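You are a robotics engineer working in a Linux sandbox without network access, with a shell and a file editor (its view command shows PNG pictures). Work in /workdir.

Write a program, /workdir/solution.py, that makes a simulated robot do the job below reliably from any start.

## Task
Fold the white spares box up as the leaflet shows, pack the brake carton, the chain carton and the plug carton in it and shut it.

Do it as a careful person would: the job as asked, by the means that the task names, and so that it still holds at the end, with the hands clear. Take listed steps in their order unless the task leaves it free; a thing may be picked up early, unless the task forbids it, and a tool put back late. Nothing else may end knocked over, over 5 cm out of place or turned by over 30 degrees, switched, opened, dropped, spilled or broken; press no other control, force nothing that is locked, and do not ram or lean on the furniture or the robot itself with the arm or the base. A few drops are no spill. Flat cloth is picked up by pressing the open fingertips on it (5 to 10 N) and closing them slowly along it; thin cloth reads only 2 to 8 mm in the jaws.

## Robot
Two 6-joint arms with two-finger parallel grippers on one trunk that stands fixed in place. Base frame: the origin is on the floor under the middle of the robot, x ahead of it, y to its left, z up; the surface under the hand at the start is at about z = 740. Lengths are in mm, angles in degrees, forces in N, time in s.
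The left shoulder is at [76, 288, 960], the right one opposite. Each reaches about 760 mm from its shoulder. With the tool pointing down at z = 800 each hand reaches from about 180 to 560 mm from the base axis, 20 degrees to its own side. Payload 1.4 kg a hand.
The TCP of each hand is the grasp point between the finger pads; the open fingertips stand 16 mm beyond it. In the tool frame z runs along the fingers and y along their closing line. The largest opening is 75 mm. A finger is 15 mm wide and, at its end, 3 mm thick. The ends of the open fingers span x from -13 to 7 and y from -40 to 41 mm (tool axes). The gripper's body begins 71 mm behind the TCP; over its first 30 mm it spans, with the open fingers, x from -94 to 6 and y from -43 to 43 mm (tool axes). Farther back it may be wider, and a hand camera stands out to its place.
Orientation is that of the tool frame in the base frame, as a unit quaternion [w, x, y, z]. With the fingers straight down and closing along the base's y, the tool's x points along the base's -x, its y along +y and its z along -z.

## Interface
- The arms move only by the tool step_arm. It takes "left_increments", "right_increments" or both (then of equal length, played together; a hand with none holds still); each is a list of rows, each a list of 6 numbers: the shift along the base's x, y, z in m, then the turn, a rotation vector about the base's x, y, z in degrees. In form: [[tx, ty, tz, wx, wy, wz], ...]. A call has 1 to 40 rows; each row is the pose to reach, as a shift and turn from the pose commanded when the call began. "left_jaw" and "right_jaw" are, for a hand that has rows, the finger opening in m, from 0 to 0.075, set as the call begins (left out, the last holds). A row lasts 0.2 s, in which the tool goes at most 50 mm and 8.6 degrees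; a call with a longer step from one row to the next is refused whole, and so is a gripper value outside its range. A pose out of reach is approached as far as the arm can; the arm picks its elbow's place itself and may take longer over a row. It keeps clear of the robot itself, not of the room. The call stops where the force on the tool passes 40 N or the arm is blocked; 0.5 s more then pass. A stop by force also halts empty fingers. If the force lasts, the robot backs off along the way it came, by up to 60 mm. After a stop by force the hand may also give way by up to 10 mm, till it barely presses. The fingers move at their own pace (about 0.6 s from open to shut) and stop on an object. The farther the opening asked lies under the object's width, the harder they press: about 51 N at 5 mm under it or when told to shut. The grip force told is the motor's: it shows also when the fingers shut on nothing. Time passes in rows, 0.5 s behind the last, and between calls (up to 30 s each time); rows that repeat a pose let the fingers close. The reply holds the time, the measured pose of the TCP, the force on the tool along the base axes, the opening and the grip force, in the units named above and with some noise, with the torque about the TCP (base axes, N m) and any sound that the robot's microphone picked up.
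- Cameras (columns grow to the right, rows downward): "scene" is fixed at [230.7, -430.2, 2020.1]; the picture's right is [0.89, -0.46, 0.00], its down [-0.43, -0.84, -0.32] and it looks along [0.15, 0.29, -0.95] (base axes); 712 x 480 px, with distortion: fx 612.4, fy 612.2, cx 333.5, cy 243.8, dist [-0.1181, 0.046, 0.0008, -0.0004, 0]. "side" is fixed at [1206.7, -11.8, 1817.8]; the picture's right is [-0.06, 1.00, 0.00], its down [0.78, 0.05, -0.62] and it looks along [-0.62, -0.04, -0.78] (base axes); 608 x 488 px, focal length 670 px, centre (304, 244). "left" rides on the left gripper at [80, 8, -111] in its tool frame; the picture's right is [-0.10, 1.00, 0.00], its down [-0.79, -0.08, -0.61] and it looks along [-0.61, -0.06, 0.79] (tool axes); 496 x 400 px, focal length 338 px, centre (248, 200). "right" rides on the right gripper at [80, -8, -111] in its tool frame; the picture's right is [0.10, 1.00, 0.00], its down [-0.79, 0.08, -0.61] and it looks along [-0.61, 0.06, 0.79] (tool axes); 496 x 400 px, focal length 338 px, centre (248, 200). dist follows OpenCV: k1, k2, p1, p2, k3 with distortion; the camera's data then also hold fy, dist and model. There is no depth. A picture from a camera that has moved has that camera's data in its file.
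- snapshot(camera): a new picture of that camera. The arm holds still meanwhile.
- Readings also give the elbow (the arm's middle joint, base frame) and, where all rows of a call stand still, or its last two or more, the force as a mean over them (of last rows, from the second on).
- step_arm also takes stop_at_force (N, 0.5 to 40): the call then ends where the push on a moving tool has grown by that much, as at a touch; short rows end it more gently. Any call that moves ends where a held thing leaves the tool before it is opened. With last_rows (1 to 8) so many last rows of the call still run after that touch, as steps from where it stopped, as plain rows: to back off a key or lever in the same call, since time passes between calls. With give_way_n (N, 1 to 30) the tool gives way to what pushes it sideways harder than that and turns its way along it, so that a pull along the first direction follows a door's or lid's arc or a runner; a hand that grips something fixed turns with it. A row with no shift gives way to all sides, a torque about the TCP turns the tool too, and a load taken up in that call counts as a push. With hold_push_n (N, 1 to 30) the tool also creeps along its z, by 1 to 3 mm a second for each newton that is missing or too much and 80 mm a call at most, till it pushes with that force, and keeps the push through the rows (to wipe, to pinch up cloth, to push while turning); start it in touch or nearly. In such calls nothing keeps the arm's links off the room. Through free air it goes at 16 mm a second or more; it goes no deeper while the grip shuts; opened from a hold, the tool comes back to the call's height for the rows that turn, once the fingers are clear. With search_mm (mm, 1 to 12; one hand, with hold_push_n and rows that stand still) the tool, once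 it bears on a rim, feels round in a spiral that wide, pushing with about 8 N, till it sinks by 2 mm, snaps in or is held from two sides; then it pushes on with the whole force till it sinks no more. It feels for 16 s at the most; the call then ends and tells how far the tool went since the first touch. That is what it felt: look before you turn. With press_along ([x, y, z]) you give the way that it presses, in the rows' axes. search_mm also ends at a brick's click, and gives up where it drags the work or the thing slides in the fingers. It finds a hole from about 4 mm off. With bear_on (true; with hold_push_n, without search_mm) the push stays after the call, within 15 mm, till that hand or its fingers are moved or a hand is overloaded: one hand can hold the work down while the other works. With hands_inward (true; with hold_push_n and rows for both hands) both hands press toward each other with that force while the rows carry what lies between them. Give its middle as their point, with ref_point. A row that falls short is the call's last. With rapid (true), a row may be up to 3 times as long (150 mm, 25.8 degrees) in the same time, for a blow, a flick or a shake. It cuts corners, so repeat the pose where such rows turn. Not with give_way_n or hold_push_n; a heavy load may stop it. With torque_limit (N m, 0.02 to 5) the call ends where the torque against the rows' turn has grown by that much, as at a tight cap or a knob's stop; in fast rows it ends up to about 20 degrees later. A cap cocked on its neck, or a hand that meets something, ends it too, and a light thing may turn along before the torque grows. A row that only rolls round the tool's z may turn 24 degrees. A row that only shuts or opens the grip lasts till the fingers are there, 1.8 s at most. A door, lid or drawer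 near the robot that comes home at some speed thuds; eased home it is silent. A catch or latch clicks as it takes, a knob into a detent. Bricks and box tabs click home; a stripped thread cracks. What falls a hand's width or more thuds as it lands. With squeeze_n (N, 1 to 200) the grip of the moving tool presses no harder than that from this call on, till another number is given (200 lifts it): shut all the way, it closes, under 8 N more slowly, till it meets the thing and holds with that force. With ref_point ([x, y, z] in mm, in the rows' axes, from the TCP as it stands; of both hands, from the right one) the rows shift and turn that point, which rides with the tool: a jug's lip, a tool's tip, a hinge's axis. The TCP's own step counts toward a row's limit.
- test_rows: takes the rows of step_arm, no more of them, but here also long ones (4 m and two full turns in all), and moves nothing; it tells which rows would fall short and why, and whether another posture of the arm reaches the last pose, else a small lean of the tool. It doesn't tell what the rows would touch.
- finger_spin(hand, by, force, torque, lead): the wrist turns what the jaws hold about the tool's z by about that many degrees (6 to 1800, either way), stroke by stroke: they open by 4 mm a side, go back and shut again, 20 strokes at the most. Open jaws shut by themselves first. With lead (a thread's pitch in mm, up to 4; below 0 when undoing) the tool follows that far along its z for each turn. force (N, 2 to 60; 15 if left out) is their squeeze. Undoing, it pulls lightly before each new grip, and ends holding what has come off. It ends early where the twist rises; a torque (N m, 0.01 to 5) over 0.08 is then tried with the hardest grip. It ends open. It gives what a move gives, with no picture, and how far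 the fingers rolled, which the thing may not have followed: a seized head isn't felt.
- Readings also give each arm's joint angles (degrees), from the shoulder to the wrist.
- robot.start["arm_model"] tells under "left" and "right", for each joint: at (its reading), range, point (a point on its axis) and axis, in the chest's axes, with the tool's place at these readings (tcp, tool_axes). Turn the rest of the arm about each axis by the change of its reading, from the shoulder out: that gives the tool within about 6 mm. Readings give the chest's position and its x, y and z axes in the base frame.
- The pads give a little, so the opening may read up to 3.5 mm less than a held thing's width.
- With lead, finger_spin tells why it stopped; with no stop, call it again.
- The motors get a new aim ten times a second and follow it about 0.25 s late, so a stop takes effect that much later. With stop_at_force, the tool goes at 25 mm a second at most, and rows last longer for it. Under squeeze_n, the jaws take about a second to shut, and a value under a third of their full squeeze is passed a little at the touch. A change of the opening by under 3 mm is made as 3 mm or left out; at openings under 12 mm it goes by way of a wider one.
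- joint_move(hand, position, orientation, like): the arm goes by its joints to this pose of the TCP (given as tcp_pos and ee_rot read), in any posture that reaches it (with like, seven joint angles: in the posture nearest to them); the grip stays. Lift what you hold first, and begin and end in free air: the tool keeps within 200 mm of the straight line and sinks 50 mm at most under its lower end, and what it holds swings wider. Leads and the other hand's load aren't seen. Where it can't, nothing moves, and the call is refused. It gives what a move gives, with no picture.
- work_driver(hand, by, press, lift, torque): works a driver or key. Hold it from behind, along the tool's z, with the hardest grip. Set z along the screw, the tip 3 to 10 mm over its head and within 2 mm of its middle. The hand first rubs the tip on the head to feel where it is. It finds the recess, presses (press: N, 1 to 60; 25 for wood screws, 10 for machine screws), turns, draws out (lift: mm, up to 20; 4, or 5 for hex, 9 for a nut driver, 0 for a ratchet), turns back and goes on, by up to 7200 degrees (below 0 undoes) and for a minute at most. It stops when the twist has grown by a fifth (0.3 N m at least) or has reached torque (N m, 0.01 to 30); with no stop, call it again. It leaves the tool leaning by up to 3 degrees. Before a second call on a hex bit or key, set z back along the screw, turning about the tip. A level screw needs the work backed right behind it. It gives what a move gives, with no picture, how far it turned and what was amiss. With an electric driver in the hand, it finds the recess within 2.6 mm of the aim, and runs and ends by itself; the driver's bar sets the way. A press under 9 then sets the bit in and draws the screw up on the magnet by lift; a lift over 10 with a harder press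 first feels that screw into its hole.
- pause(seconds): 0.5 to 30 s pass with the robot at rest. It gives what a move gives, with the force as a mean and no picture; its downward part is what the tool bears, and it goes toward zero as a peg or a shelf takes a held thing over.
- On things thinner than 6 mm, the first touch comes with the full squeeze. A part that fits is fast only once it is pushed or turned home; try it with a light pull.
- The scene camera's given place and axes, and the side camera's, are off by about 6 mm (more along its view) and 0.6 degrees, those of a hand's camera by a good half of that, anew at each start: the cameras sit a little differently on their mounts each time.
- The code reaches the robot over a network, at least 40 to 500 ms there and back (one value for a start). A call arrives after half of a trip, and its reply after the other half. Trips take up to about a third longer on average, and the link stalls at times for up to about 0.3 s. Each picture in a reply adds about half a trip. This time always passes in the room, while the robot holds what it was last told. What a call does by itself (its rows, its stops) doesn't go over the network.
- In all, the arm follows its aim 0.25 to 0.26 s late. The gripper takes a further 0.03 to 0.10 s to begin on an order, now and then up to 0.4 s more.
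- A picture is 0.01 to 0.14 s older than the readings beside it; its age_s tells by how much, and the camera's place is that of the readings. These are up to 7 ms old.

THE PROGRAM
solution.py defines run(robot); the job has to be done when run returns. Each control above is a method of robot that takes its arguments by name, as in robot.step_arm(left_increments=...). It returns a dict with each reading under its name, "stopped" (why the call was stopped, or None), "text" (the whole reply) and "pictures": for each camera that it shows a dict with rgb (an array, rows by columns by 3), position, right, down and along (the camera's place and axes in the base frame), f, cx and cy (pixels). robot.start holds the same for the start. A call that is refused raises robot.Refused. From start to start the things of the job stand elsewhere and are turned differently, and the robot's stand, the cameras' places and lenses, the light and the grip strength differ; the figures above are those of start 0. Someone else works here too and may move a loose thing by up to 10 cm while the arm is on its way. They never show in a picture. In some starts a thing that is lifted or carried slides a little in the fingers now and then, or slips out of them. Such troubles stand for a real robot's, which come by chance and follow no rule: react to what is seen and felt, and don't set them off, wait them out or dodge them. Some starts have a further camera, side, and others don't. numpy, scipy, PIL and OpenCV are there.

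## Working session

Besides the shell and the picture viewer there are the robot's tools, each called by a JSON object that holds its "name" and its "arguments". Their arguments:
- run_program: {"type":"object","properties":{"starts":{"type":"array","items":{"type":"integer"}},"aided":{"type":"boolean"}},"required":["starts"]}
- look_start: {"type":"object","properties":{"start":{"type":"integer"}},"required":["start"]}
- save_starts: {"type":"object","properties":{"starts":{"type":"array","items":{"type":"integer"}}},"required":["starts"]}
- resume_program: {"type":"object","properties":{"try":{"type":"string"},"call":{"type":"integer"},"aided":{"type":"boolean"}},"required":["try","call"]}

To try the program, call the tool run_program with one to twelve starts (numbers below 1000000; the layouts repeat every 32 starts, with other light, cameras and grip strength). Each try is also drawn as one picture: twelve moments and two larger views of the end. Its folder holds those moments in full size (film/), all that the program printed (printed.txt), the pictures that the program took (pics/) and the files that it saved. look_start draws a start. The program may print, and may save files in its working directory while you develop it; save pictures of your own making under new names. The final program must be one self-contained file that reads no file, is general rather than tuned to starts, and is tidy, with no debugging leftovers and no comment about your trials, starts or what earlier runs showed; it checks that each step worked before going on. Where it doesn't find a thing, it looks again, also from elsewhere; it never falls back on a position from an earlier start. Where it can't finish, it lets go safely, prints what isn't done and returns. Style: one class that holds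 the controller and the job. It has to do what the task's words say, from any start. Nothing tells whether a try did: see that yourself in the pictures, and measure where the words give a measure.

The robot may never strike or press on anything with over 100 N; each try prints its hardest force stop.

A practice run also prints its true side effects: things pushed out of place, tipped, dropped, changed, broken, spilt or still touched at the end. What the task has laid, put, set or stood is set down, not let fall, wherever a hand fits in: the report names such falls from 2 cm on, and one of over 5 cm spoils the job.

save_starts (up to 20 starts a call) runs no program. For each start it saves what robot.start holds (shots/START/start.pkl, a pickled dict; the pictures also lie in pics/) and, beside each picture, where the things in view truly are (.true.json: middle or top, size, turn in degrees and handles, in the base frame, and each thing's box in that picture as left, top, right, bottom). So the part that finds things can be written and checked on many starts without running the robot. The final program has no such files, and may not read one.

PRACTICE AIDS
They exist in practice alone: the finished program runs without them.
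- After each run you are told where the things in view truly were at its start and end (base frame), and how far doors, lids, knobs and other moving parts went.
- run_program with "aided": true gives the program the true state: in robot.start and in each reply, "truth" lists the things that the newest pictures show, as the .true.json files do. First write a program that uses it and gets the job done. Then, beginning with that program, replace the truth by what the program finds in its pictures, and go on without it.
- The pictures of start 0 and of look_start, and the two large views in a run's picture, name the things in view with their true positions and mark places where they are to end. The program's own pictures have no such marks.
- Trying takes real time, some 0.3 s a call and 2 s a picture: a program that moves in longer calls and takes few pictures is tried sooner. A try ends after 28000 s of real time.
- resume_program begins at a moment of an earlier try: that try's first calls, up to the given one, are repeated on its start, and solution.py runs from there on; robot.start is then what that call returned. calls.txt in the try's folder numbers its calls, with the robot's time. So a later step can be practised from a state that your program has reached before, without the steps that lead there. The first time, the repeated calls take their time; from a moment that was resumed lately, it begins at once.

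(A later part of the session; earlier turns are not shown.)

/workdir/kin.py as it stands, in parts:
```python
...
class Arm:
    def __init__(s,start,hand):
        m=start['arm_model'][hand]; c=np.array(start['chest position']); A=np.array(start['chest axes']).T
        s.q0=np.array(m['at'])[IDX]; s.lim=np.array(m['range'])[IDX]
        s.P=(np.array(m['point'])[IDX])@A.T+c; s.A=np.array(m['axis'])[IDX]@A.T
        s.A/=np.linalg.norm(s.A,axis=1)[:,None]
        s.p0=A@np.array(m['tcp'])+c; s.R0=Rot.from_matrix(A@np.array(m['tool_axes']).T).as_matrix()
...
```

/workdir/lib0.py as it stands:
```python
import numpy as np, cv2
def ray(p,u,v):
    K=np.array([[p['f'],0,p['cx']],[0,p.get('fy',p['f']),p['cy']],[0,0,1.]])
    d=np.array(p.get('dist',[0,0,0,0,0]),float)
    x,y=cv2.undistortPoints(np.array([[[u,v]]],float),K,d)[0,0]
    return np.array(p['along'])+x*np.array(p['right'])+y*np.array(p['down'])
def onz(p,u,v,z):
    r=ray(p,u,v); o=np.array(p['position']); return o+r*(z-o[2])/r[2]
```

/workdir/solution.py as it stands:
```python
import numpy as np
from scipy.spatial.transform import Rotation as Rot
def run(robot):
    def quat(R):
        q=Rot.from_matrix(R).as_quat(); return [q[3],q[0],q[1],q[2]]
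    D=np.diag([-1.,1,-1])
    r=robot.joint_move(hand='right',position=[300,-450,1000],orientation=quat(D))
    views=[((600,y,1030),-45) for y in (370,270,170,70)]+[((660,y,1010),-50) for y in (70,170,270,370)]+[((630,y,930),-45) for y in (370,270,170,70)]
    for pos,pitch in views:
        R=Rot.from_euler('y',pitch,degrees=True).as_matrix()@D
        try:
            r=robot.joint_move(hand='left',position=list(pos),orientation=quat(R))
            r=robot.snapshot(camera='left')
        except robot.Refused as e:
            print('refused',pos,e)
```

{"name": "run_program", "arguments": {"starts": [19]}}

```text
start 19: the program ran to its end; ended at 14 s after 24 calls; force stops 0; side effects: none; picture: runs/004_start19/film.png
truly, at the start (base frame, mm): white spares box middle [306.0, 228.0, 741.0], turned -55.0 degrees; brake carton middle [346.0, -90.0, 762.0], turned -89.0 degrees; white spares box inside top [307.0, 229.0, 743.0], turned -55.0 degrees; chain carton middle [431.0, -96.0, 761.0], turned -99.0 degrees; plug carton middle [516.0, -101.0, 763.0], turned -90.0 degrees; spares board middle [426.0, -95.0, 746.0], turned -93.0 degrees; white spares box back wall middle [388.0, 286.0, 741.0], turned to -0.0 degrees (shut 90.0, open 0.0); white spares box right side middle [376.0, 130.0, 741.0], turned to 0.0 degrees (shut 90.0, open 0.0); white spares box right back ear middle [457.0, 188.0, 741.0], turned to 0.0 degrees (shut 90.0, open 0.0); white spares box right front ear middle [292.0, 70.0, 741.0], turned to -0.0 degrees (shut 90.0, open 0.0); white spares box front wall middle [224.0, 170.0, 741.0], turned to -0.0 degrees (shut 90.0, open 0.0); white spares box lid middle [466.0, 342.0, 741.0], turned to 0.0 degrees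 (shut 90.0, open 0.0); white spares box left side middle [236.0, 326.0, 741.0], turned to 0.0 degrees (shut 90.0, open 0.0); white spares box wall top middle [201.0, 154.0, 741.0], turned to -0.0 degrees (shut 90.0, open 0.0); white spares box left back ear middle [318.0, 384.0, 741.0], turned to 0.0 degrees (shut 90.0, open 0.0); white spares box right lid wing middle [532.0, 253.0, 741.0], turned to 0.0 degrees (shut 90.0, open 0.0)
truly, at the end (base frame, mm): white spares box middle [306.0, 228.0, 741.0], turned -55.0 degrees; brake carton middle [346.0, -90.0, 762.0], turned -89.0 degrees; white spares box inside top [307.0, 229.0, 743.0], turned -55.0 degrees; chain carton middle [431.0, -96.0, 761.0], turned -99.0 degrees; plug carton middle [516.0, -101.0, 763.0], turned -90.0 degrees; spares box leaflet middle [797.0, 217.0, 873.0], turned -89.0 degrees; white spares box right lid wing middle [532.0, 253.0, 741.0], turned to 0.0 degrees (shut 90.0, open 0.0); white spares box right back ear middle [457.0, 188.0, 741.0], turned to 0.0 degrees (shut 90.0, open 0.0); spares board middle [426.0, -95.0, 746.0], turned -93.0 degrees; white spares box right side middle [376.0, 130.0, 741.0], turned to 0.0 degrees (shut 90.0, open 0.0); white spares box lid middle [466.0, 342.0, 741.0], turned to 0.0 degrees (shut 90.0, open 0.0); white spares box back wall middle [388.0, 286.0, 741.0], turned to -0.0 degrees (shut 90.0, open 0.0); white spares box lid flap middle [540.0, 394.0, 741.0], turned to 0.0 degrees (shut 90.0, open 0.0); white spares box right front ear middle [292.0, 70.0, 741.0], turned to -0.0 degrees (shut 90.0, open 0.0); orange t-shirt middle [603.0, -302.0, 775.0], its own corners (two of the hem, then the upper outer ends) [[598.0, -383.0, 742.0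], [580.0, -307.0, 741.0], [701.0, -286.0, 741.0], [530.0, -363.0, 743.0]], the middle of its top edge [656.0, -210.0, 742.0], 17% lying open
truly, parts that move: white spares box back wall turns from 90 (shut) to 0 (open) degrees: -0 at the start, -0 to -0 on the way, -0 at the end; white spares box right side turns from 90 (shut) to 0 (open) degrees: 0 at the start, 0 to 0 on the way, 0 at the end; white spares box right back ear turns from 90 (shut) to 0 (open) degrees: 0 at the start, 0 to 0 on the way, 0 at the end; white spares box right front ear turns from 90 (shut) to 0 (open) degrees: -0 at the start, -0 to -0 on the way, -0 at the end; white spares box front wall turns from 90 (shut) to 0 (open) degrees: -0 at the start, -0 to -0 on the way, -0 at the end; white spares box lid turns from 90 (shut) to 0 (open) degrees: 0 at the start, 0 to 0 on the way, 0 at the end; white spares box left side turns from 90 (shut) to 0 (open) degrees: 0 at the start, 0 to 0 on the way, 0 at the end; white spares box wall top turns from 90 (shut) to 0 (open) degrees: -0 at the start, -0 to -0 on the way, -0 at the end
refused (660, 70, 1010) it found no way there; nothing moved
```

```bash
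cd /workdir; ls runs/004_start19/pics; python3 -c "
import cv2, numpy as np, glob
fs=sorted(glob.glob('runs/004_start19/pics/0*_left.png'))[1:]
ims=[cv2.rotate(cv2.imread(f),cv2.ROTATE_180) for f in fs]
ims+= [np.zeros_like(ims[0])]*(12-len(ims))
cv2.imwrite('/tmp/a.png',np.vstack([np.hstack(ims[i*4:i*4+4]) for i in range(3)]))
"
```

```text
000_left.json
000_left.png
000_right.json
000_right.png
000_scene.json
000_scene.png
000_side.json
000_side.png
003_left.json
003_left.png
005_left.json
005_left.png
007_left.json
007_left.png
010_left.json
010_left.png
013_left.json
013_left.png
015_left.json
015_left.png
017_left.json
017_left.png
019_left.json
019_left.png
022_left.json
022_left.png
024_left.json
024_left.png
026_left.json
026_left.png
```

View /tmp/a.png

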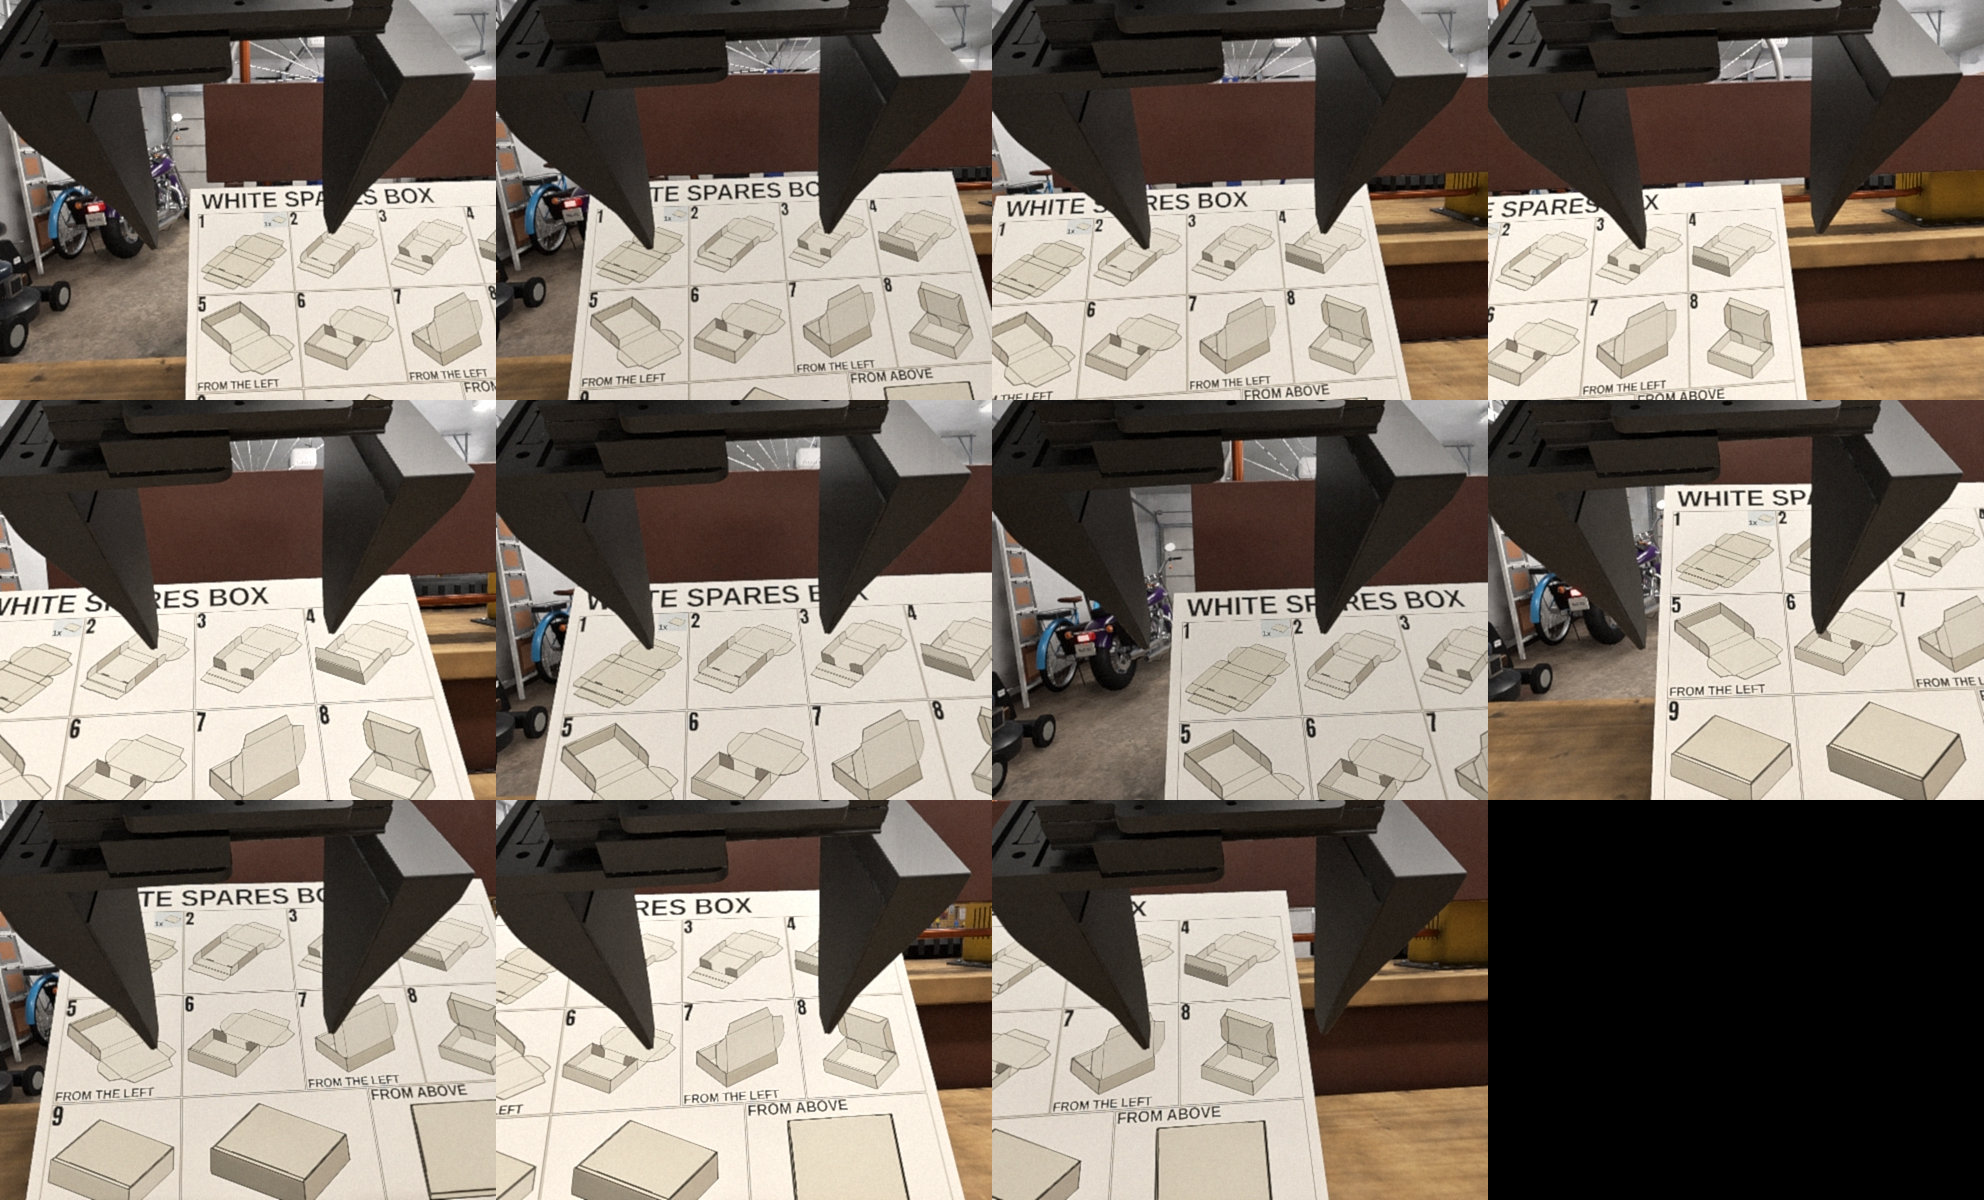

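```bash
cd /workdir; python3 -c "
import cv2, numpy as np, glob
a=cv2.imread('/tmp/a.png')
C=[(1235,680),(1352,660),(250,660),(368,650),(618,765),(746,770),(255,755),(1240,1050),(110,1160),(645,1165),(1212,1160),(1890,765)]
ims=[]
for x,y in C:
    p=cv2.copyMakeBorder(a,80,80,80,80,0)[y+80-60:y+80+60,x:x+160]
    ims.append(cv2.resize(p,None,fx=3,fy=3,interpolation=cv2.INTER_LANCZOS4))
cv2.imwrite('/tmp/b.png',np.vstack([np.hstack(ims[i*4:i*4+4]) for i in range(3)]))
"
```

```text
(no output)
```

View /tmp/b.png

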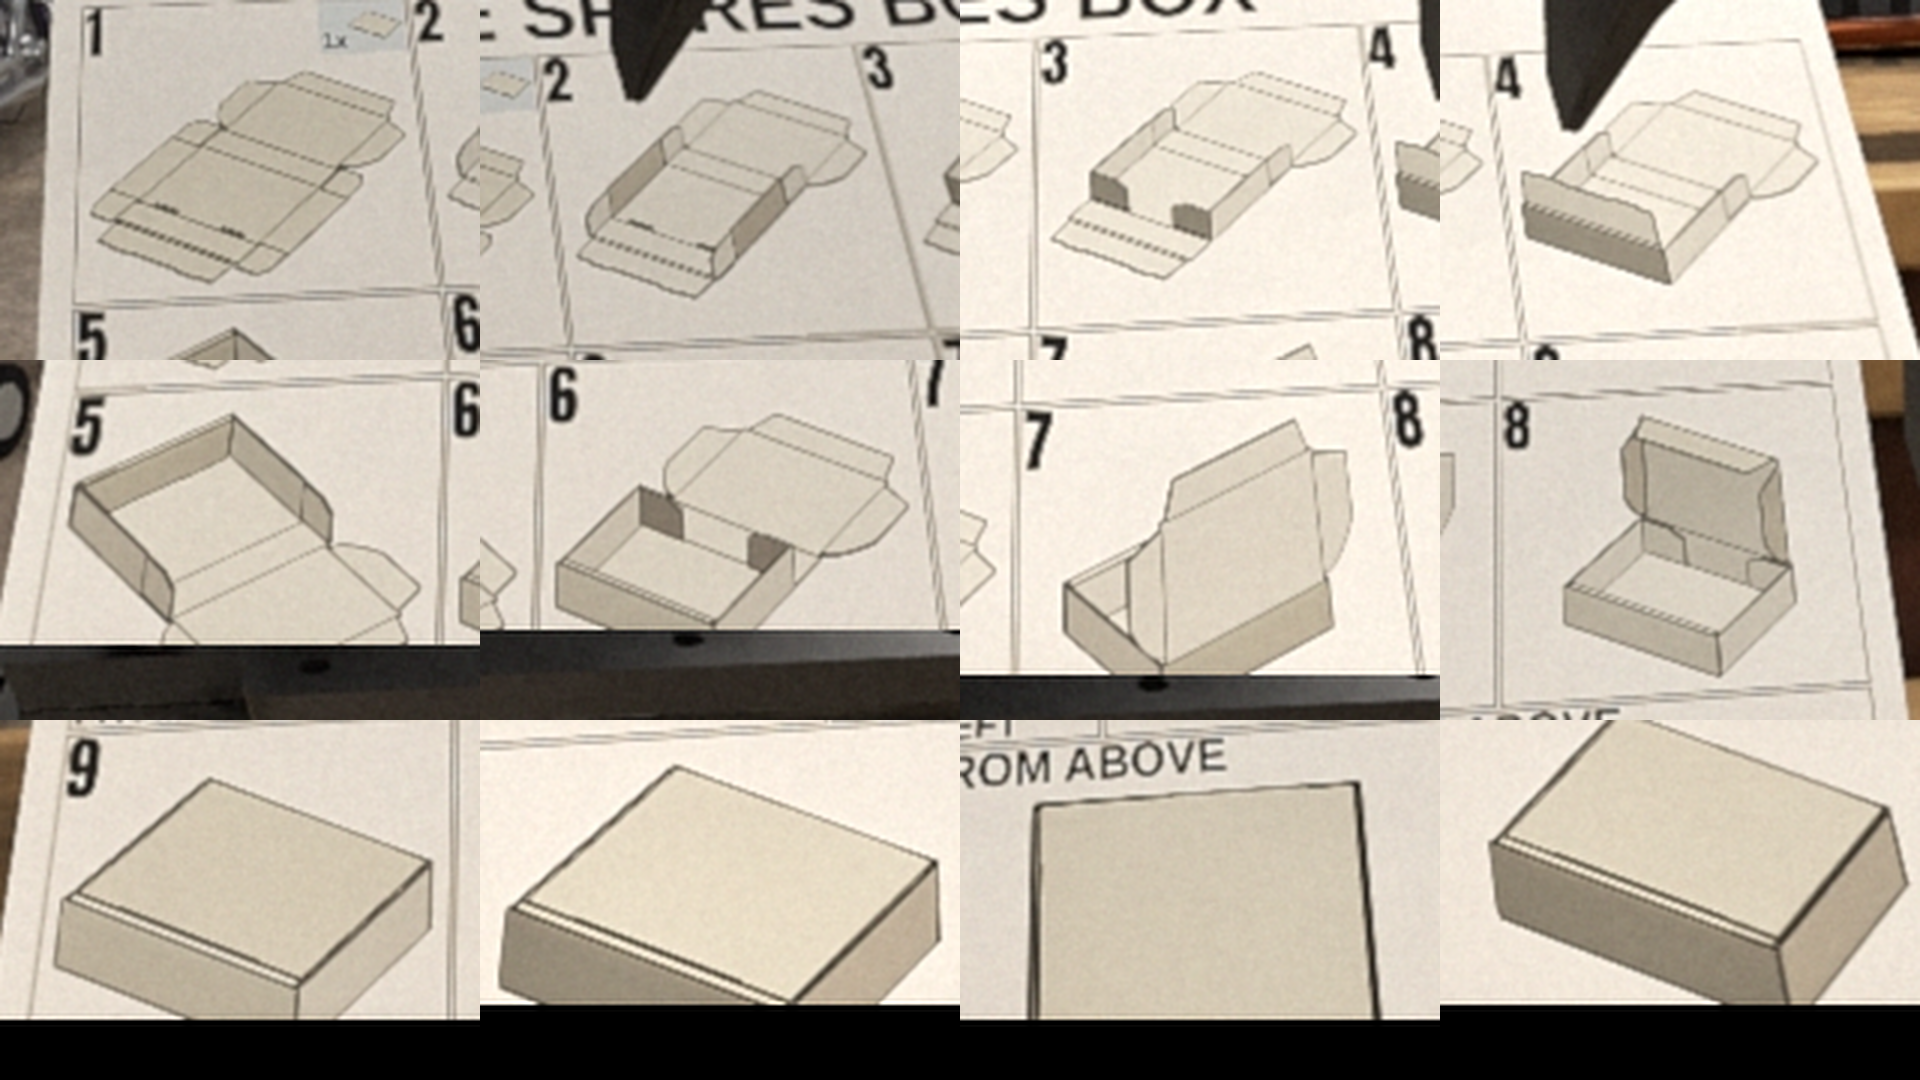

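```bash
cd /workdir
pip list 2>/dev/null | head -40
cat > /tmp/a.py <<'EOF'
import sys; sys.path.insert(0,'/workdir')
from lib0 import *
import pickle,json
def proj(p,P):
    Rm=np.array([p['right'],p['down'],p['along']]);c=(P-np.array(p['position']))@Rm.T
    x=c[...,0]/c[...,2];y=c[...,1]/c[...,2];d=p.get('dist',[0]*5);r=x*x+y*y;k=1+d[0]*r+d[1]*r*r+d[4]*r**3
    return np.stack([p['cx']+p['f']*(x*k+2*d[2]*x*y+d[3]*(r+2*x*x)),p['cy']+p.get('fy',p['f'])*(y*k+d[2]*(r+2*y*y)+2*d[3]*x*y)],-1)
S=2
X,Y=np.meshgrid(np.arange(-170,170,1/S),np.arange(330,-210,-1/S))
acc=[]
for s in range(32):
    st=pickle.load(open(f'/workdir/shots/{s}/start.pkl','rb'))
    b=None
    for c in ['scene','side','left','right']:
        for t in json.load(open(f'/workdir/shots/{s}/pics/000_{c}.true.json'))['things']:
            if t['name']=='white spares box': b=t
    a=np.radians(b['yaw'])
    P=np.stack([b['centre'][0]+X*np.cos(a)-Y*np.sin(a),b['centre'][1]+X*np.sin(a)+Y*np.cos(a),0*X+743],-1)
    for c in ['scene','side']:
        p=st['pictures'][c];uv=proj(p,P).astype(np.float32)
        acc.append(cv2.remap(p['rgb'],uv[...,0]-.5,uv[...,1]-.5,cv2.INTER_CUBIC))
def wm(i):
    i=i.astype(np.float32);return cv2.GaussianBlur(np.clip((i.min(2)-90)/80,0,1),(0,0),2)
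ref=np.median(np.array([wm(a) for a in acc]),0).astype(np.float32)
for it in range(3):
    out=[]
    for a in acc:
        W=np.eye(2,3,dtype=np.float32)
        try:
            cc,W=cv2.findTransformECC(cv2.resize(ref,None,fx=.5,fy=.5),cv2.resize(wm(a),None,fx=.5,fy=.5),W,cv2.MOTION_EUCLIDEAN,(3,60,1e-5),None,9 if it<2 else 3)
        except: continue
        W[:,2]*=2
        if cc>0.88: out.append(cv2.warpAffine(a,W,a.shape[1::-1],flags=cv2.INTER_CUBIC|cv2.WARP_INVERSE_MAP))
    med=np.median(np.array(out),0).astype(np.uint8);ref=wm(med);print(len(out))
np.save('/workdir/blank_med.npy',med)
im=med[...,::-1].copy()
g=im.astype(np.float32);im=np.clip(g+1.0*(g-cv2.GaussianBlur(g,(0,0),5)),0,255).astype(np.uint8)
for x in range(-150,151,50): cv2.putText(im,str(x),((x+170)*S-10,12),0,0.4,(0,0,255),1);cv2.line(im,((x+170)*S,14),((x+170)*S,24),(0,0,255))
for y in range(-200,321,50): cv2.putText(im,str(y),(12,(330-y)*S+4),0,0.4,(0,0,255),1);cv2.line(im,(0,(330-y)*S),(10,(330-y)*S),(0,0,255))
cv2.imwrite('/tmp/a.png',im)
EOF
python3 /tmp/a.py
```

```text
35
36
35
```

View /tmp/a.png

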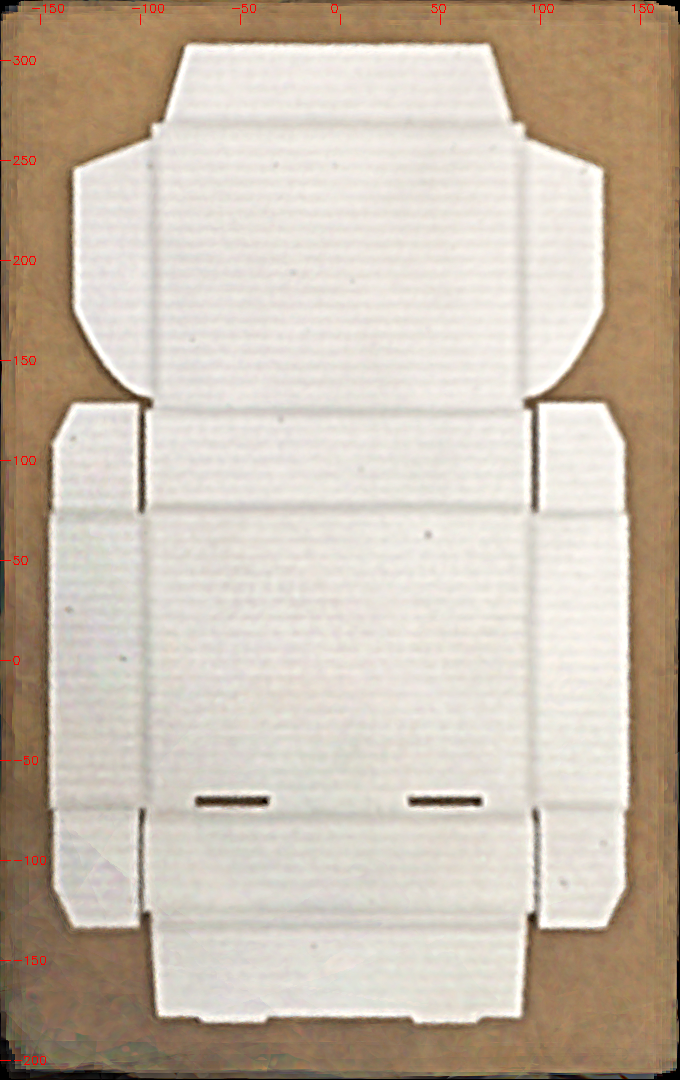

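```bash
cd /workdir; mkdir -p dev; cat > dev/base.py <<'EOF'
import numpy as np, cv2, json
from scipy.spatial.transform import Rotation as Rot
np.set_printoptions(precision=1,suppress=True,linewidth=200)
def rv(axis,deg):
    a=np.asarray(axis,float); a=a/np.linalg.norm(a)
    return Rot.from_rotvec(a*np.radians(deg)).as_matrix()
def V(*a): return np.array(a,float)
EX,EY,EZ=np.eye(3)
D=np.diag([-1.,1,-1])
def quat(R):
    q=Rot.from_matrix(R).as_quat(); return [q[3],q[0],q[1],q[2]]
def mat(q): return Rot.from_quat([q[1],q[2],q[3],q[0]]).as_matrix()
def tool(yaw=0,pitch=0,roll=0):
    "yaw: heading of the hand's front (-x tool); pitch>0: fingers point to the front; roll>0 fingers point to its left"
    return rv(EZ,yaw)@rv(EY,-pitch)@rv(EX,roll)@D
SH={'left front ear':'lfe','right front ear':'rfe','left back ear':'lbe','right back ear':'rbe','left side':'ls','right side':'rs','front wall':'fw','wall top':'wt','inner wall':'iw','back wall':'bw','lid':'lid','left lid wing':'lw','right lid wing':'rw','lid flap':'flap'}
class Dev:
    def __init__(s,robot):
        s.robot=robot; s.r=robot.start; s.T={}; s.ang={}; s.note(s.r)
        s.cmd={h:s.pose(h) for h in ('left','right')}
    def note(s,r):
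        if 'left_tcp_pos' in r: s.r=r
        s.fresh={}
        for t in r.get('truth',[]) or []:
            s.T[t['name']]=t
            n=t['name'].replace('white spares box ','')
            if n in SH: s.ang[SH[n]]=t['now']; s.fresh[SH[n]]=t['now']
        if 'white spares box' in s.T:
            b=s.T['white spares box']; s.c=V(*b['centre']); s.c[2]=740; s.yaw=b['yaw']; s.B=rv(EZ,s.yaw)
        return r
    def W(s,*p): return s.c+s.B@V(*p)
    def Bx(s,p): return s.B.T@(p-s.c)
    def pose(s,h): return V(*s.r[h+'_tcp_pos']),mat(s.r[h+'_ee_rot'])
    def tip(s,h):
        p,R=s.pose(h); return p+16*R[:,2]-3*R[:,0]
    def log(s,tag,hands=('left','right')):
        r=s.r; b=s.T.get('white spares box',{})
        o=f"[{r.get('clock')}] {tag}: "
        for h in hands: o+=f"{h[0]} tip{s.Bx(s.tip(h))} F{s.B.T@V(*r[h+'_contact_force'])} w{r[h+'_width']} "
        o+=f"box{b.get('centre')},{b.get('yaw')},t{b.get('tilt')} "+' '.join(f'{k}={v:.0f}' for k,v in s.fresh.items() if abs(v)>0.5)
        if r.get('stopped'): o+=' STOP '+str(r['stopped'])
        for l in r['text'].split('\n'):
            if not l.startswith(('clock','left_','right_','chest','left joints','right joints','truth')): o+=' | '+l[:200]
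        print(o)
    def snap(s,*cams):
        for c in cams: r=s.note(s.robot.snapshot(camera=c))
        return r['pictures'][cams[-1]]
    def jm(s,h,p,R):
        s.note(s.robot.joint_move(hand=h,position=[float(x) for x in p],orientation=[float(x) for x in quat(R)])); s.cmd[h]=(V(*p),R)
    def go(s,left=None,right=None,v=30,w=7,jl=None,jr=None,hold=0,**kw):
        P={h:([x] if isinstance(x,tuple) else list(x)) for h,x in (('left',left),('right',right)) if x is not None}
        n=max(len(x) for x in P.values())
        for h in P: P[h]=[s.cmd[h]]+P[h]+[P[h][-1] if P[h] else s.cmd[h]]*(n-len(P[h]))
        rows={h:[] for h in P}
        for i in range(n):
            k=1
            for h in P:
                (a,A),(b,Bm)=P[h][i],P[h][i+1]
                k=max(k,np.linalg.norm(b-a)/v,np.degrees(Rot.from_matrix(Bm@A.T).magnitude())/w)
            k=int(np.ceil(k-1e-6))
            for h in P:
                (a,A),(b,Bm)=P[h][i],P[h][i+1]; d=Rot.from_matrix(Bm@A.T).as_rotvec()
                rows[h]+=[(a+(b-a)*j/k,Rot.from_rotvec(d*j/k).as_matrix()@A) for j in range(1,k+1)]
        for h in P: rows[h]+=[rows[h][-1] if rows[h] else s.cmd[h]]*hold
        N=len(rows[h])
        for i in range(0,N,40):
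            a=dict(kw)
            for h in P:
                p0,R0=s.cmd[h]
                a[h+'_increments']=[[float(x) for x in np.r_[(p-p0)/1000,np.degrees(Rot.from_matrix(R@R0.T).as_rotvec())]] for p,R in rows[h][i:i+40]]
            if jl is not None: a['left_jaw']=jl/1000
            if jr is not None: a['right_jaw']=jr/1000
            r=s.note(s.robot.step_arm(**a))
            for h in P: s.cmd[h]=rows[h][i:i+40][-1]
            if r['stopped']:
                for h in P: s.cmd[h]=s.pose(h)
                return r
        return r
    def at(s,p,R,fy=0):
        "pose with the fingertip (offset fy along tool y) at box point p; R in box axes"
        R=s.B@R; return s.W(*p)-16*R[:,2]+3*R[:,0]-fy*R[:,1],R
EOF
cat > dev/e1.py <<'EOF'
def run(robot):
    s=Dev(robot); s.snap('side')
    # gripper views
    s.go(left=(V(400,60,900),tool(0)),right=(V(400,-90,900),tool(90,45)),jl=0)
    s.snap('right')
    s.go(left=(V(400,60,900),tool(-90)),jl=30)
    s.snap('right')
    s.go(left=(V(400,150,900),tool(0)),right=(V(350,-100,900),tool(0)),jr=0,jl=0)
    s.snap('side')
    Rr=tool(135,20)
    s.go(right=[s.at((20,0,100),Rr),s.at((20,0,25),Rr)]); s.log('above')
    s.go(right=s.at((20,0,-15),Rr),v=5,stop_at_force=8); s.log('touch')
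    p,R=s.cmd['right']; s.go(right=(p-6*EZ,R),v=3,hold=2); s.log('press')
    Rl=tool(90,0,-20)
    s.go(left=[s.at((-165,0,100),Rl),s.at((-165,0,25),Rl)]); s.log('above')
    s.go(left=s.at((-165,0,-15),Rl),v=5,stop_at_force=5); s.log('touch')
    p,R=s.cmd['left']
    s.snap('left','side')
    for i in range(7):
        p=p+s.B@V(5,0,0); s.go(left=(p,R),v=3); s.log('in')
    s.snap('left','side')
    for i in range(8):
        p=p+s.B@V(i*0.7,0,5); s.go(left=(p,R),v=3); s.log('up')
    s.snap('left','side')
EOF
cat > mk.sh <<'EOF'
#!/bin/bash
cd /workdir/dev; cat "$@" > ../solution.py
EOF
chmod +x mk.sh; ./mk.sh base.py e1.py
cat > mont.py <<'EOF'
import sys,glob,cv2,numpy as np,os
# mont.py RUN(or 'last') pattern [scale] [cols] ; pattern e.g. 'left,right' or '012_left,side'
run=sys.argv[1]
if run=='last': run=sorted(glob.glob('/workdir/runs/*'))[-1]
else: run=glob.glob('/workdir/runs/'+run+'*')[0]
pats=sys.argv[2].split(',');sc=float(sys.argv[3]) if len(sys.argv)>3 else 1;cols=int(sys.argv[4]) if len(sys.argv)>4 else 3
fs=[f for f in sorted(glob.glob(run+'/pics/*.png')) if any(p in os.path.basename(f) for p in pats) and not os.path.basename(f).startswith('000')]
if len(sys.argv)>5: fs=eval('fs['+sys.argv[5]+']')
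ims=[]
for f in fs:
    im=cv2.imread(f);n=os.path.basename(f)[:-4]
    if 'left' in n or 'right' in n: im=cv2.rotate(im,cv2.ROTATE_180)
    elif 'side' in n:
        import json
        p=json.load(open(f[:-4]+'.json'));c=np.array(eval(os.environ.get('C','[380,80,780]')))-p['position'];u=p['cx']+p['f']*(c@p['right'])/(c@p['along']);v=p['cy']+p['f']*(c@p['down'])/(c@p['along'])
        z=float(os.environ.get('Z',2));im=cv2.warpAffine(im,np.array([[z,0,248-z*u],[0,z,200-z*v]]),(496,400),flags=cv2.INTER_CUBIC)
    else: im=cv2.resize(im,(496,400),interpolation=cv2.INTER_AREA)
    im=cv2.resize(im,None,fx=sc,fy=sc,interpolation=cv2.INTER_AREA if sc<1 else cv2.INTER_CUBIC);cv2.putText(im,n,(3,16),0,0.55,(0,255,255),2);ims.append(im)
cols=min(cols,len(ims))
while len(ims)%cols: ims.append(np.zeros_like(ims[0]))
cv2.imwrite('/tmp/a.png',np.vstack([np.hstack(ims[i:i+cols]) for i in range(0,len(ims),cols)]));print(run,len(fs))
EOF
cat > pr.sh <<'EOF'
#!/bin/bash
d=$(ls -d /workdir/runs/${1:-}* | tail -1); echo $d; cat $d/printed.txt
EOF
chmod +x pr.sh
```

```text
(no output)
```

{"name": "run_program", "arguments": {"starts": [0], "aided": true}}

```text
start 0: the program ran to its end; ended at 42 s after 33 calls; force stops 0; side effects: none; picture: runs/005_start0/film.png
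truly, at the start (base frame, mm): white spares box middle [360.0, 78.0, 741.0], turned -78.0 degrees; brake carton middle [439.0, -321.0, 762.0], turned 18.0 degrees; white spares box inside top [362.0, 79.0, 743.0], turned -78.0 degrees; chain carton middle [419.0, -238.0, 761.0], turned 8.0 degrees; plug carton middle [398.0, -156.0, 763.0], turned 17.0 degrees; white spares box front wall middle [262.0, 58.0, 741.0], turned to -0.0 degrees (shut 90.0, open 0.0); spares board middle [420.0, -243.0, 746.0], turned 14.0 degrees; white spares box wall top middle [235.0, 52.0, 741.0], turned to -0.0 degrees (shut 90.0, open 0.0); white spares box inner wall middle [208.0, 47.0, 741.0], turned to 0.0 degrees (shut 90.0, open 0.0); white spares box left side middle [335.0, 196.0, 741.0], turned to 0.0 degrees (shut 90.0, open 0.0); white spares box right side middle [385.0, -40.0, 741.0], turned to 0.0 degrees (shut 90.0, open 0.0); white spares box left front ear middle [235.0, 175.0, 741.0], turned to -0.0 degrees (shut 90.0, open 0.0); white spares box right front ear middle [285.0, -61.0, 741.0], turned to -0.0 degrees (shut 90.0, open 0.0); white spares box back wall middle [459.0, 99.0, 741.0], turned to -0.0 degrees (shut 90.0, open 0.0); white spares box left back ear middle [434.0, 217.0, 741.0], turned to 0.0 degrees (shut 90.0, open 0.0); white spares box right back ear middle [483.0, -19.0, 741.0], turned to 0.0 degrees (shut 90.0, open 0.0)
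truly, at the end (base frame, mm): white spares box middle [360.0, 78.0, 741.0], turned -78.0 degrees; brake carton middle [439.0, -321.0, 762.0], turned 18.0 degrees; white spares box inside top [362.0, 79.0, 743.0], turned -78.0 degrees; chain carton middle [419.0, -238.0, 761.0], turned 8.0 degrees; plug carton middle [398.0, -156.0, 763.0], turned 17.0 degrees; white spares box left side middle [335.0, 196.0, 741.0], turned to 0.0 degrees (shut 90.0, open 0.0); white spares box left front ear middle [235.0, 175.0, 741.0], turned to -0.0 degrees (shut 90.0, open 0.0); white spares box right side middle [385.0, -40.0, 741.0], turned to 0.0 degrees (shut 90.0, open 0.0); white spares box left back ear middle [434.0, 217.0, 741.0], turned to 0.0 degrees (shut 90.0, open 0.0); white spares box front wall middle [262.0, 58.0, 741.0], turned to -0.0 degrees (shut 90.0, open 0.0); white spares box back wall middle [459.0, 99.0, 741.0], turned to -0.0 degrees (shut 90.0, open 0.0); white spares box wall top middle [235.0, 52.0, 741.0], turned to -0.0 degrees (shut 90.0, open 0.0); white spares box right front ear middle [285.0, -61.0, 741.0], turned to -0.0 degrees (shut 90.0, open 0.0); white spares box right back ear middle [483.0, -19.0, 741.0], turned to 0.0 degrees (shut 90.0, open 0.0); white spares box inner wall middle [208.0, 47.0, 741.0], turned to 0.0 degrees (shut 90.0, open 0.0); white spares box left lid wing middle [533.0, 227.0, 741.0], turned to 0.0 degrees (shut 90.0, open 0.0)
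truly, parts that move: white spares box front wall turns from 90 (shut) to 0 (open) degrees: -0 at the start, -0 to -0 on the way, -0 at the end; white spares box wall top turns from 90 (shut) to 0 (open) degrees: -0 at the start, -0 to -0 on the way, -0 at the end; white spares box inner wall turns from 90 (shut) to 0 (open) degrees: 0 at the start, 0 to 0 on the way, 0 at the end; white spares box left side turns from 90 (shut) to 0 (open) degrees: 0 at the start, 0 to 0 on the way, 0 at the end; white spares box right side turns from 90 (shut) to 0 (open) degrees: 0 at the start, 0 to 0 on the way, 0 at the end; white spares box left front ear turns from 90 (shut) to 0 (open) degrees: -0 at the start, -0 to -0 on the way, -0 at the end; white spares box right front ear turns from 90 (shut) to 0 (open) degrees: -0 at the start, -0 to -0 on the way, -0 at the end; white spares box back wall turns from 90 (shut) to 0 (open) degrees: -0 at the start, -0 to -0 on the way, -0 at the end
0.0 box[360.0, 78.0, 741.0],-78.0,t0  STOP stopped in row 7 (left hand): the force on the tool changed by as much as was asked; the commanded pose now lies on the row's line, as far along as the tool got | stopped in row 7 (left hand): the force on the tool changed by as much as was asked; the commanded pose now lies on the row's line, as far along as the tool got
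[23.8] in: l tip[-164.7   -0.8   -0.7] F[-4.7 -0.1  8.1] w0.0 r tip[22.4  1.1 60.7] F[ 0.4 -0.8  0. ] w0.0 box[360.0, 78.0, 741.0],-78.0,t0 
[25.0] in: l tip[-164.4   -1.4   -0.9] F[-9.7  1.1 16.1] w0.0 r tip[22.4  1.1 60.7] F[-0.3  0.6 -0.3] w0.0 box[360.0, 78.0, 741.0],-78.0,t0 
[26.1] in: l tip[-164.3   -1.6   -1.2] F[-11.8   3.2  17.1] w0.0 r tip[22.4  1.1 60.7] F[ 0.  -0.3 -0.2] w0.0 box[360.0, 78.0, 741.0],-78.0,t0 
[27.2] in: l tip[-163.6   -1.8   -1.1] F[-14.7   0.3  22.7] w0.0 r tip[22.4  1.1 60.7] F[ 0.5 -0.9 -0.3] w0.0 box[360.0, 78.0, 741.0],-78.0,t0 
[28.4] in: l tip[-163.5   -1.7   -1.3] F[-15.4   1.4  24. ] w0.0 r tip[22.4  1.1 60.6] F[-0.3  0.1 -0.5] w0.0 box[360.0, 78.0, 741.0],-78.0,t0 
[29.7] in: l tip[-163.3   -2.3   -1.9] F[-18.6   2.6  29.9] w0.0 r tip[22.4  1.1 60.6] F[ 0.1 -0.1  0. ] w0.0 box[360.0, 78.0, 741.0],-78.0,t0 
[30.9] in: l tip[-163.3   -3.5   -2.7] F[-20.2   3.4  31.2] w0.0 r tip[22.4  1.1 60.6] F[-0.1 -0.4  1.1] w0.0 box[360.0, 78.0, 741.0],-78.0,t0 
[32.8] up: l tip[-163.    -2.    -0.7] F[-15.1   3.8  15.9] w0.0 r tip[22.4  1.1 60.6] F[ 0.3 -0.5 -0.5] w0.0 box[360.0, 78.0, 741.0],-78.0,t0 
[33.9] up: l tip[-132.    -2.3    7.7] F[ 0.4  3.1 -3. ] w0.0 r tip[22.4  1.1 60.6] F[ 0.8 -0.9  1. ] w0.0 box[360.0, 78.0, 741.0],-78.0,t0 
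[35.1] up: l tip[-129.9   -0.8   12.2] F[-0.3  0.6 -2. ] w0.0 r tip[22.4  1.1 60.6] F[-0.7 -0.3 -0.5] w0.0 box[360.0, 78.0, 741.0],-78.0,t0 
[36.3] up: l tip[-128.1   -0.1   15.9] F[-0.3  0.6 -2. ] w0.0 r tip[22.4  1.1 60.6] F[-0.3 -0.6  0.5] w0.0 box[360.0, 78.0, 741.0],-78.0,t0 
[37.4] up: l tip[-125.1   -0.3   21.3] F[-0.5  1.5 -1.8] w0.0 r tip[22.4  1.1 60.6] F[ 0.   0.1 -0.4] w0.0 box[360.0, 78.0, 741.0],-78.0,t0 
[38.8] up: l tip[-121.1   -0.8   27.5] F[-0.5  1.5 -2.1] w0.0 r tip[22.4  1.1 60.6] F[-0.6 -0.3 -0.2] w0.0 box[360.0, 78.0, 741.0],-78.0,t0 
[40.2] up: l tip[-116.4   -0.7   32.8] F[-1.8 -0.9 -1.7] w0.0 r tip[22.4  1.1 60.6] F[-0.1  0.1 -0.5] w0.0 box[360.0, 78.0, 741.0],-78.0,t0 
[41.5] up: l tip[-111.6   -0.9   39.1] F[-0.9 -0.7 -2.3] w0.0 r tip[22.4  1.1 60.6] F[ 1.  -0.1  0.3] w0.0 box[360.0, 78.0, 741.0],-78.0,t0
```

```bash
cd /workdir; python3 mont.py last left,right,side 1 4 '1:'
```

```text
/workdir/runs/005_start0 9
```

View /tmp/a.png

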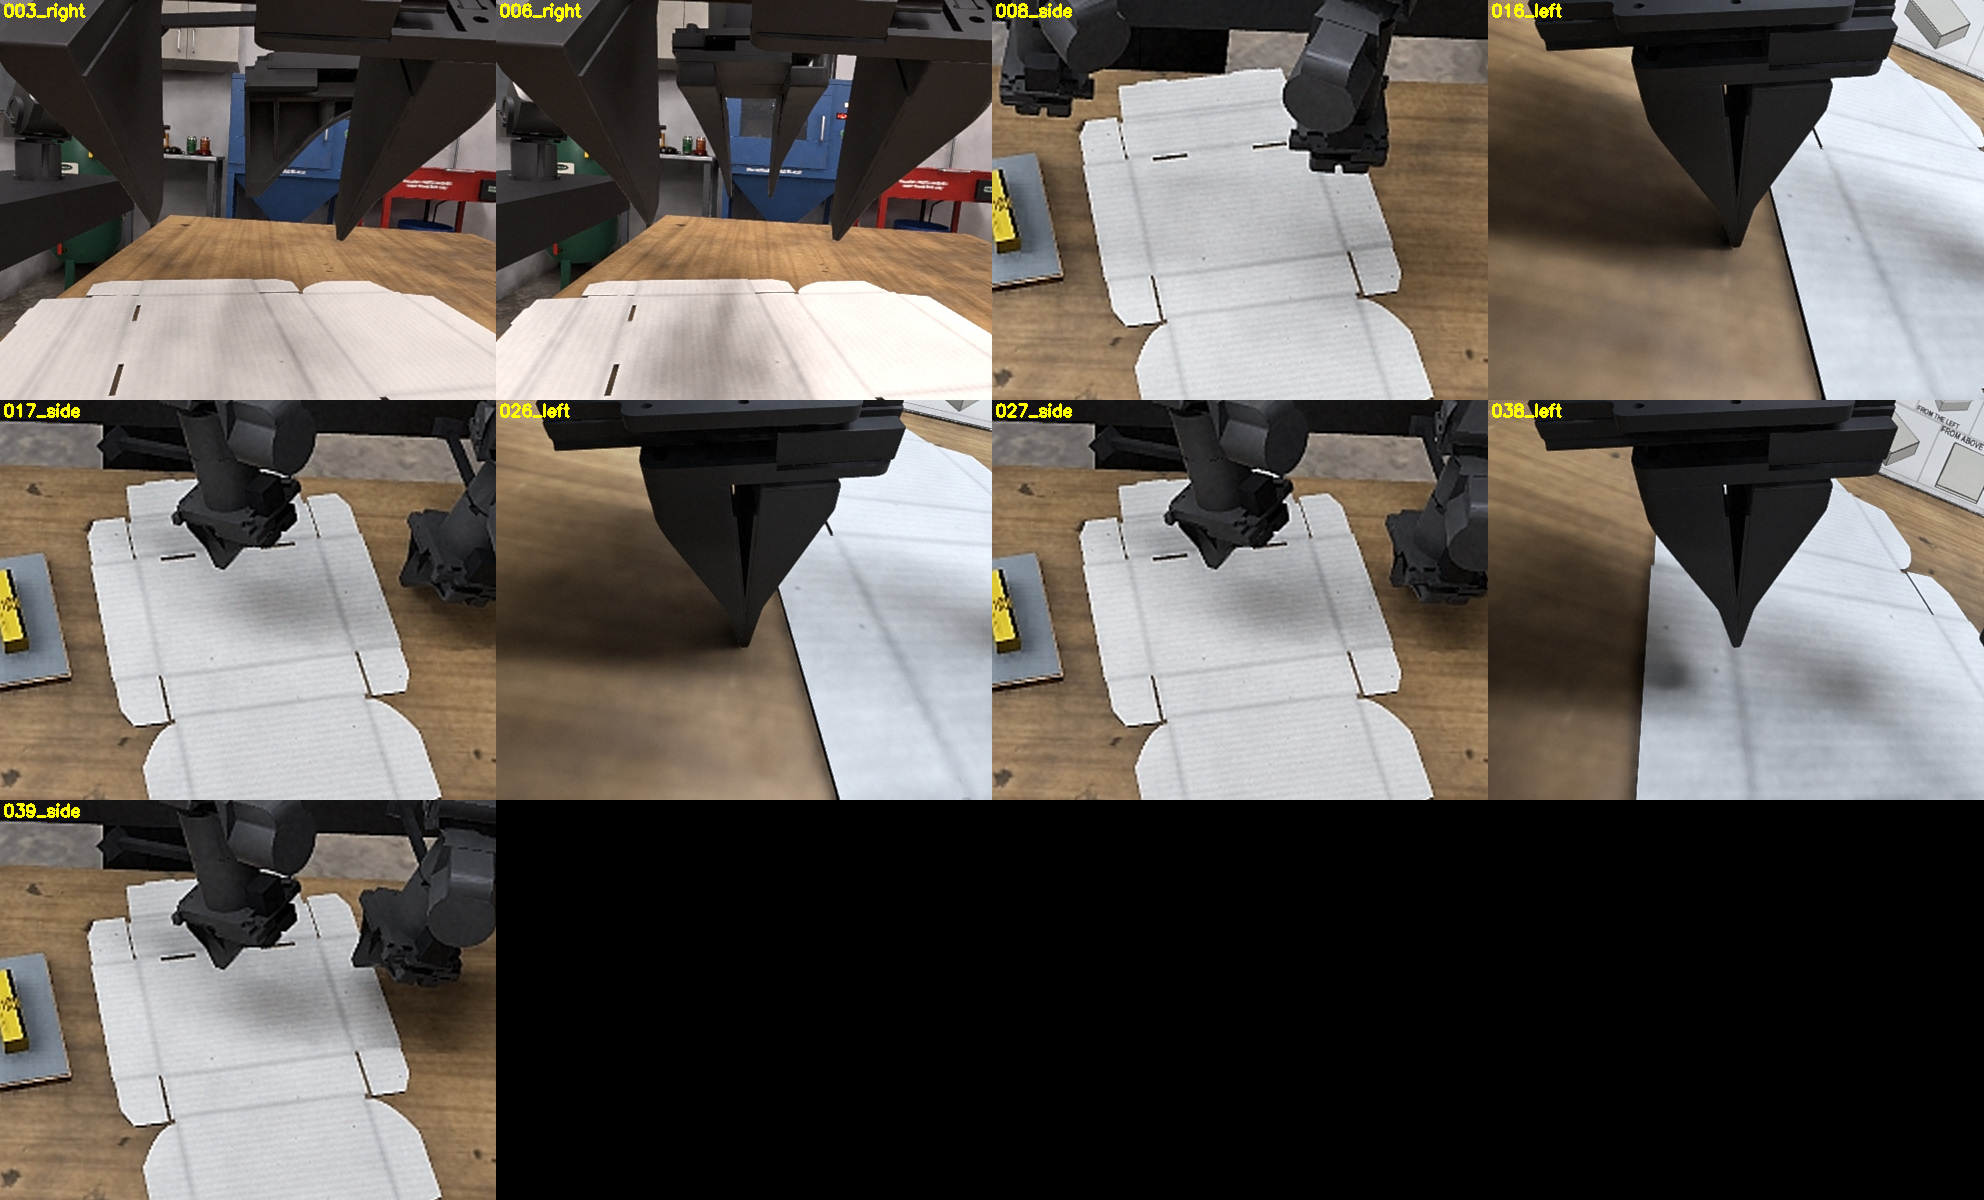

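```bash
cd /workdir; ./pr.sh | head -7 | cut -c1-420; python3 -c "
import cv2,numpy as np
a=[cv2.rotate(cv2.imread(f'runs/005_start0/pics/{n}_right.png'),cv2.ROTATE_180) for n in ['003','006']]
o=np.hstack([cv2.resize(a[0][30:220,220:400],None,fx=4,fy=4,interpolation=cv2.INTER_CUBIC),cv2.resize(a[1][20:210,160:350],None,fx=4,fy=4,interpolation=cv2.INTER_CUBIC)])
cv2.imwrite('/tmp/a.png',(255*(o/255)**0.55).astype(np.uint8))"
```

```text
/workdir/runs/005_start0
[15.4] above: l tip[-61.6  58.4 143.6] F[2.6 3.  1.3] w0.0 r tip[22.1  1.3 60.9] F[-0.5 -0.1  1.5] w0.0 box[360.0, 78.0, 741.0],-78.0,t0  | right hand out of reach, approached as far as the arm can: row 11 (row 11: the arm would meet the other arm; short by 9.0 mm and 0.0 degrees)
[16.4] touch: l tip[-61.6  58.4 143.6] F[ 2.   3.7 -0.5] w0.0 r tip[22.2  1.1 60.8] F[-0.8 -0.2  1.6] w0.0 box[360.0, 78.0, 741.0],-78.0,t0  | right hand out of reach, approached as far as the arm can: row 1 (row 1: the arm would meet the other arm; short by 5.0 mm and 0.0 degrees)
[17.4] press: l tip[-61.7  58.4 143.7] F[ 1.4  3.9 -0.2] w0.0 r tip[22.2  1.1 60.7] F[0.1 0.1 1.6] w0.0 box[360.0, 78.0, 741.0],-78.0,t0  | right hand out of reach, approached as far as the arm can: row 1 (row 1: the arm would meet the other arm; short by 3.0 mm and 0.0 degrees)
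[19.7] above: l tip[-168.     3.    27.1] F[-0.6 -0.2  2. ] w0.0 r tip[22.3  1.  60.5] F[ 0.2 -0.2  0.4] w0.0 box[360.0, 78.0, 741.0],-78.0,t0 
[21.9] touch: l tip[-166.1   -0.7   -0.4] F[-2.   4.1  0.5] w0.0 r tip[22.4  1.1 60.7] F[0.2 0.1 0.2] w0.0 box[360.0, 78.0, 741.0],-78.0,t0  STOP stopped in row 7 (left hand): the force on the tool changed by as much as was asked; the commanded pose now lies on the row's line, as far along as the tool got | stopped in row 7 (left hand): the force on the tool changed by as much as was asked; the commanded pose now lie
[23.8] in: l tip[-164.7   -0.8   -0.7] F[-4.7 -0.1  8.1] w0.0 r tip[22.4  1.1 60.7] F[ 0.4 -0.8  0. ] w0.0 box[360.0, 78.0, 741.0],-78.0,t0 
```

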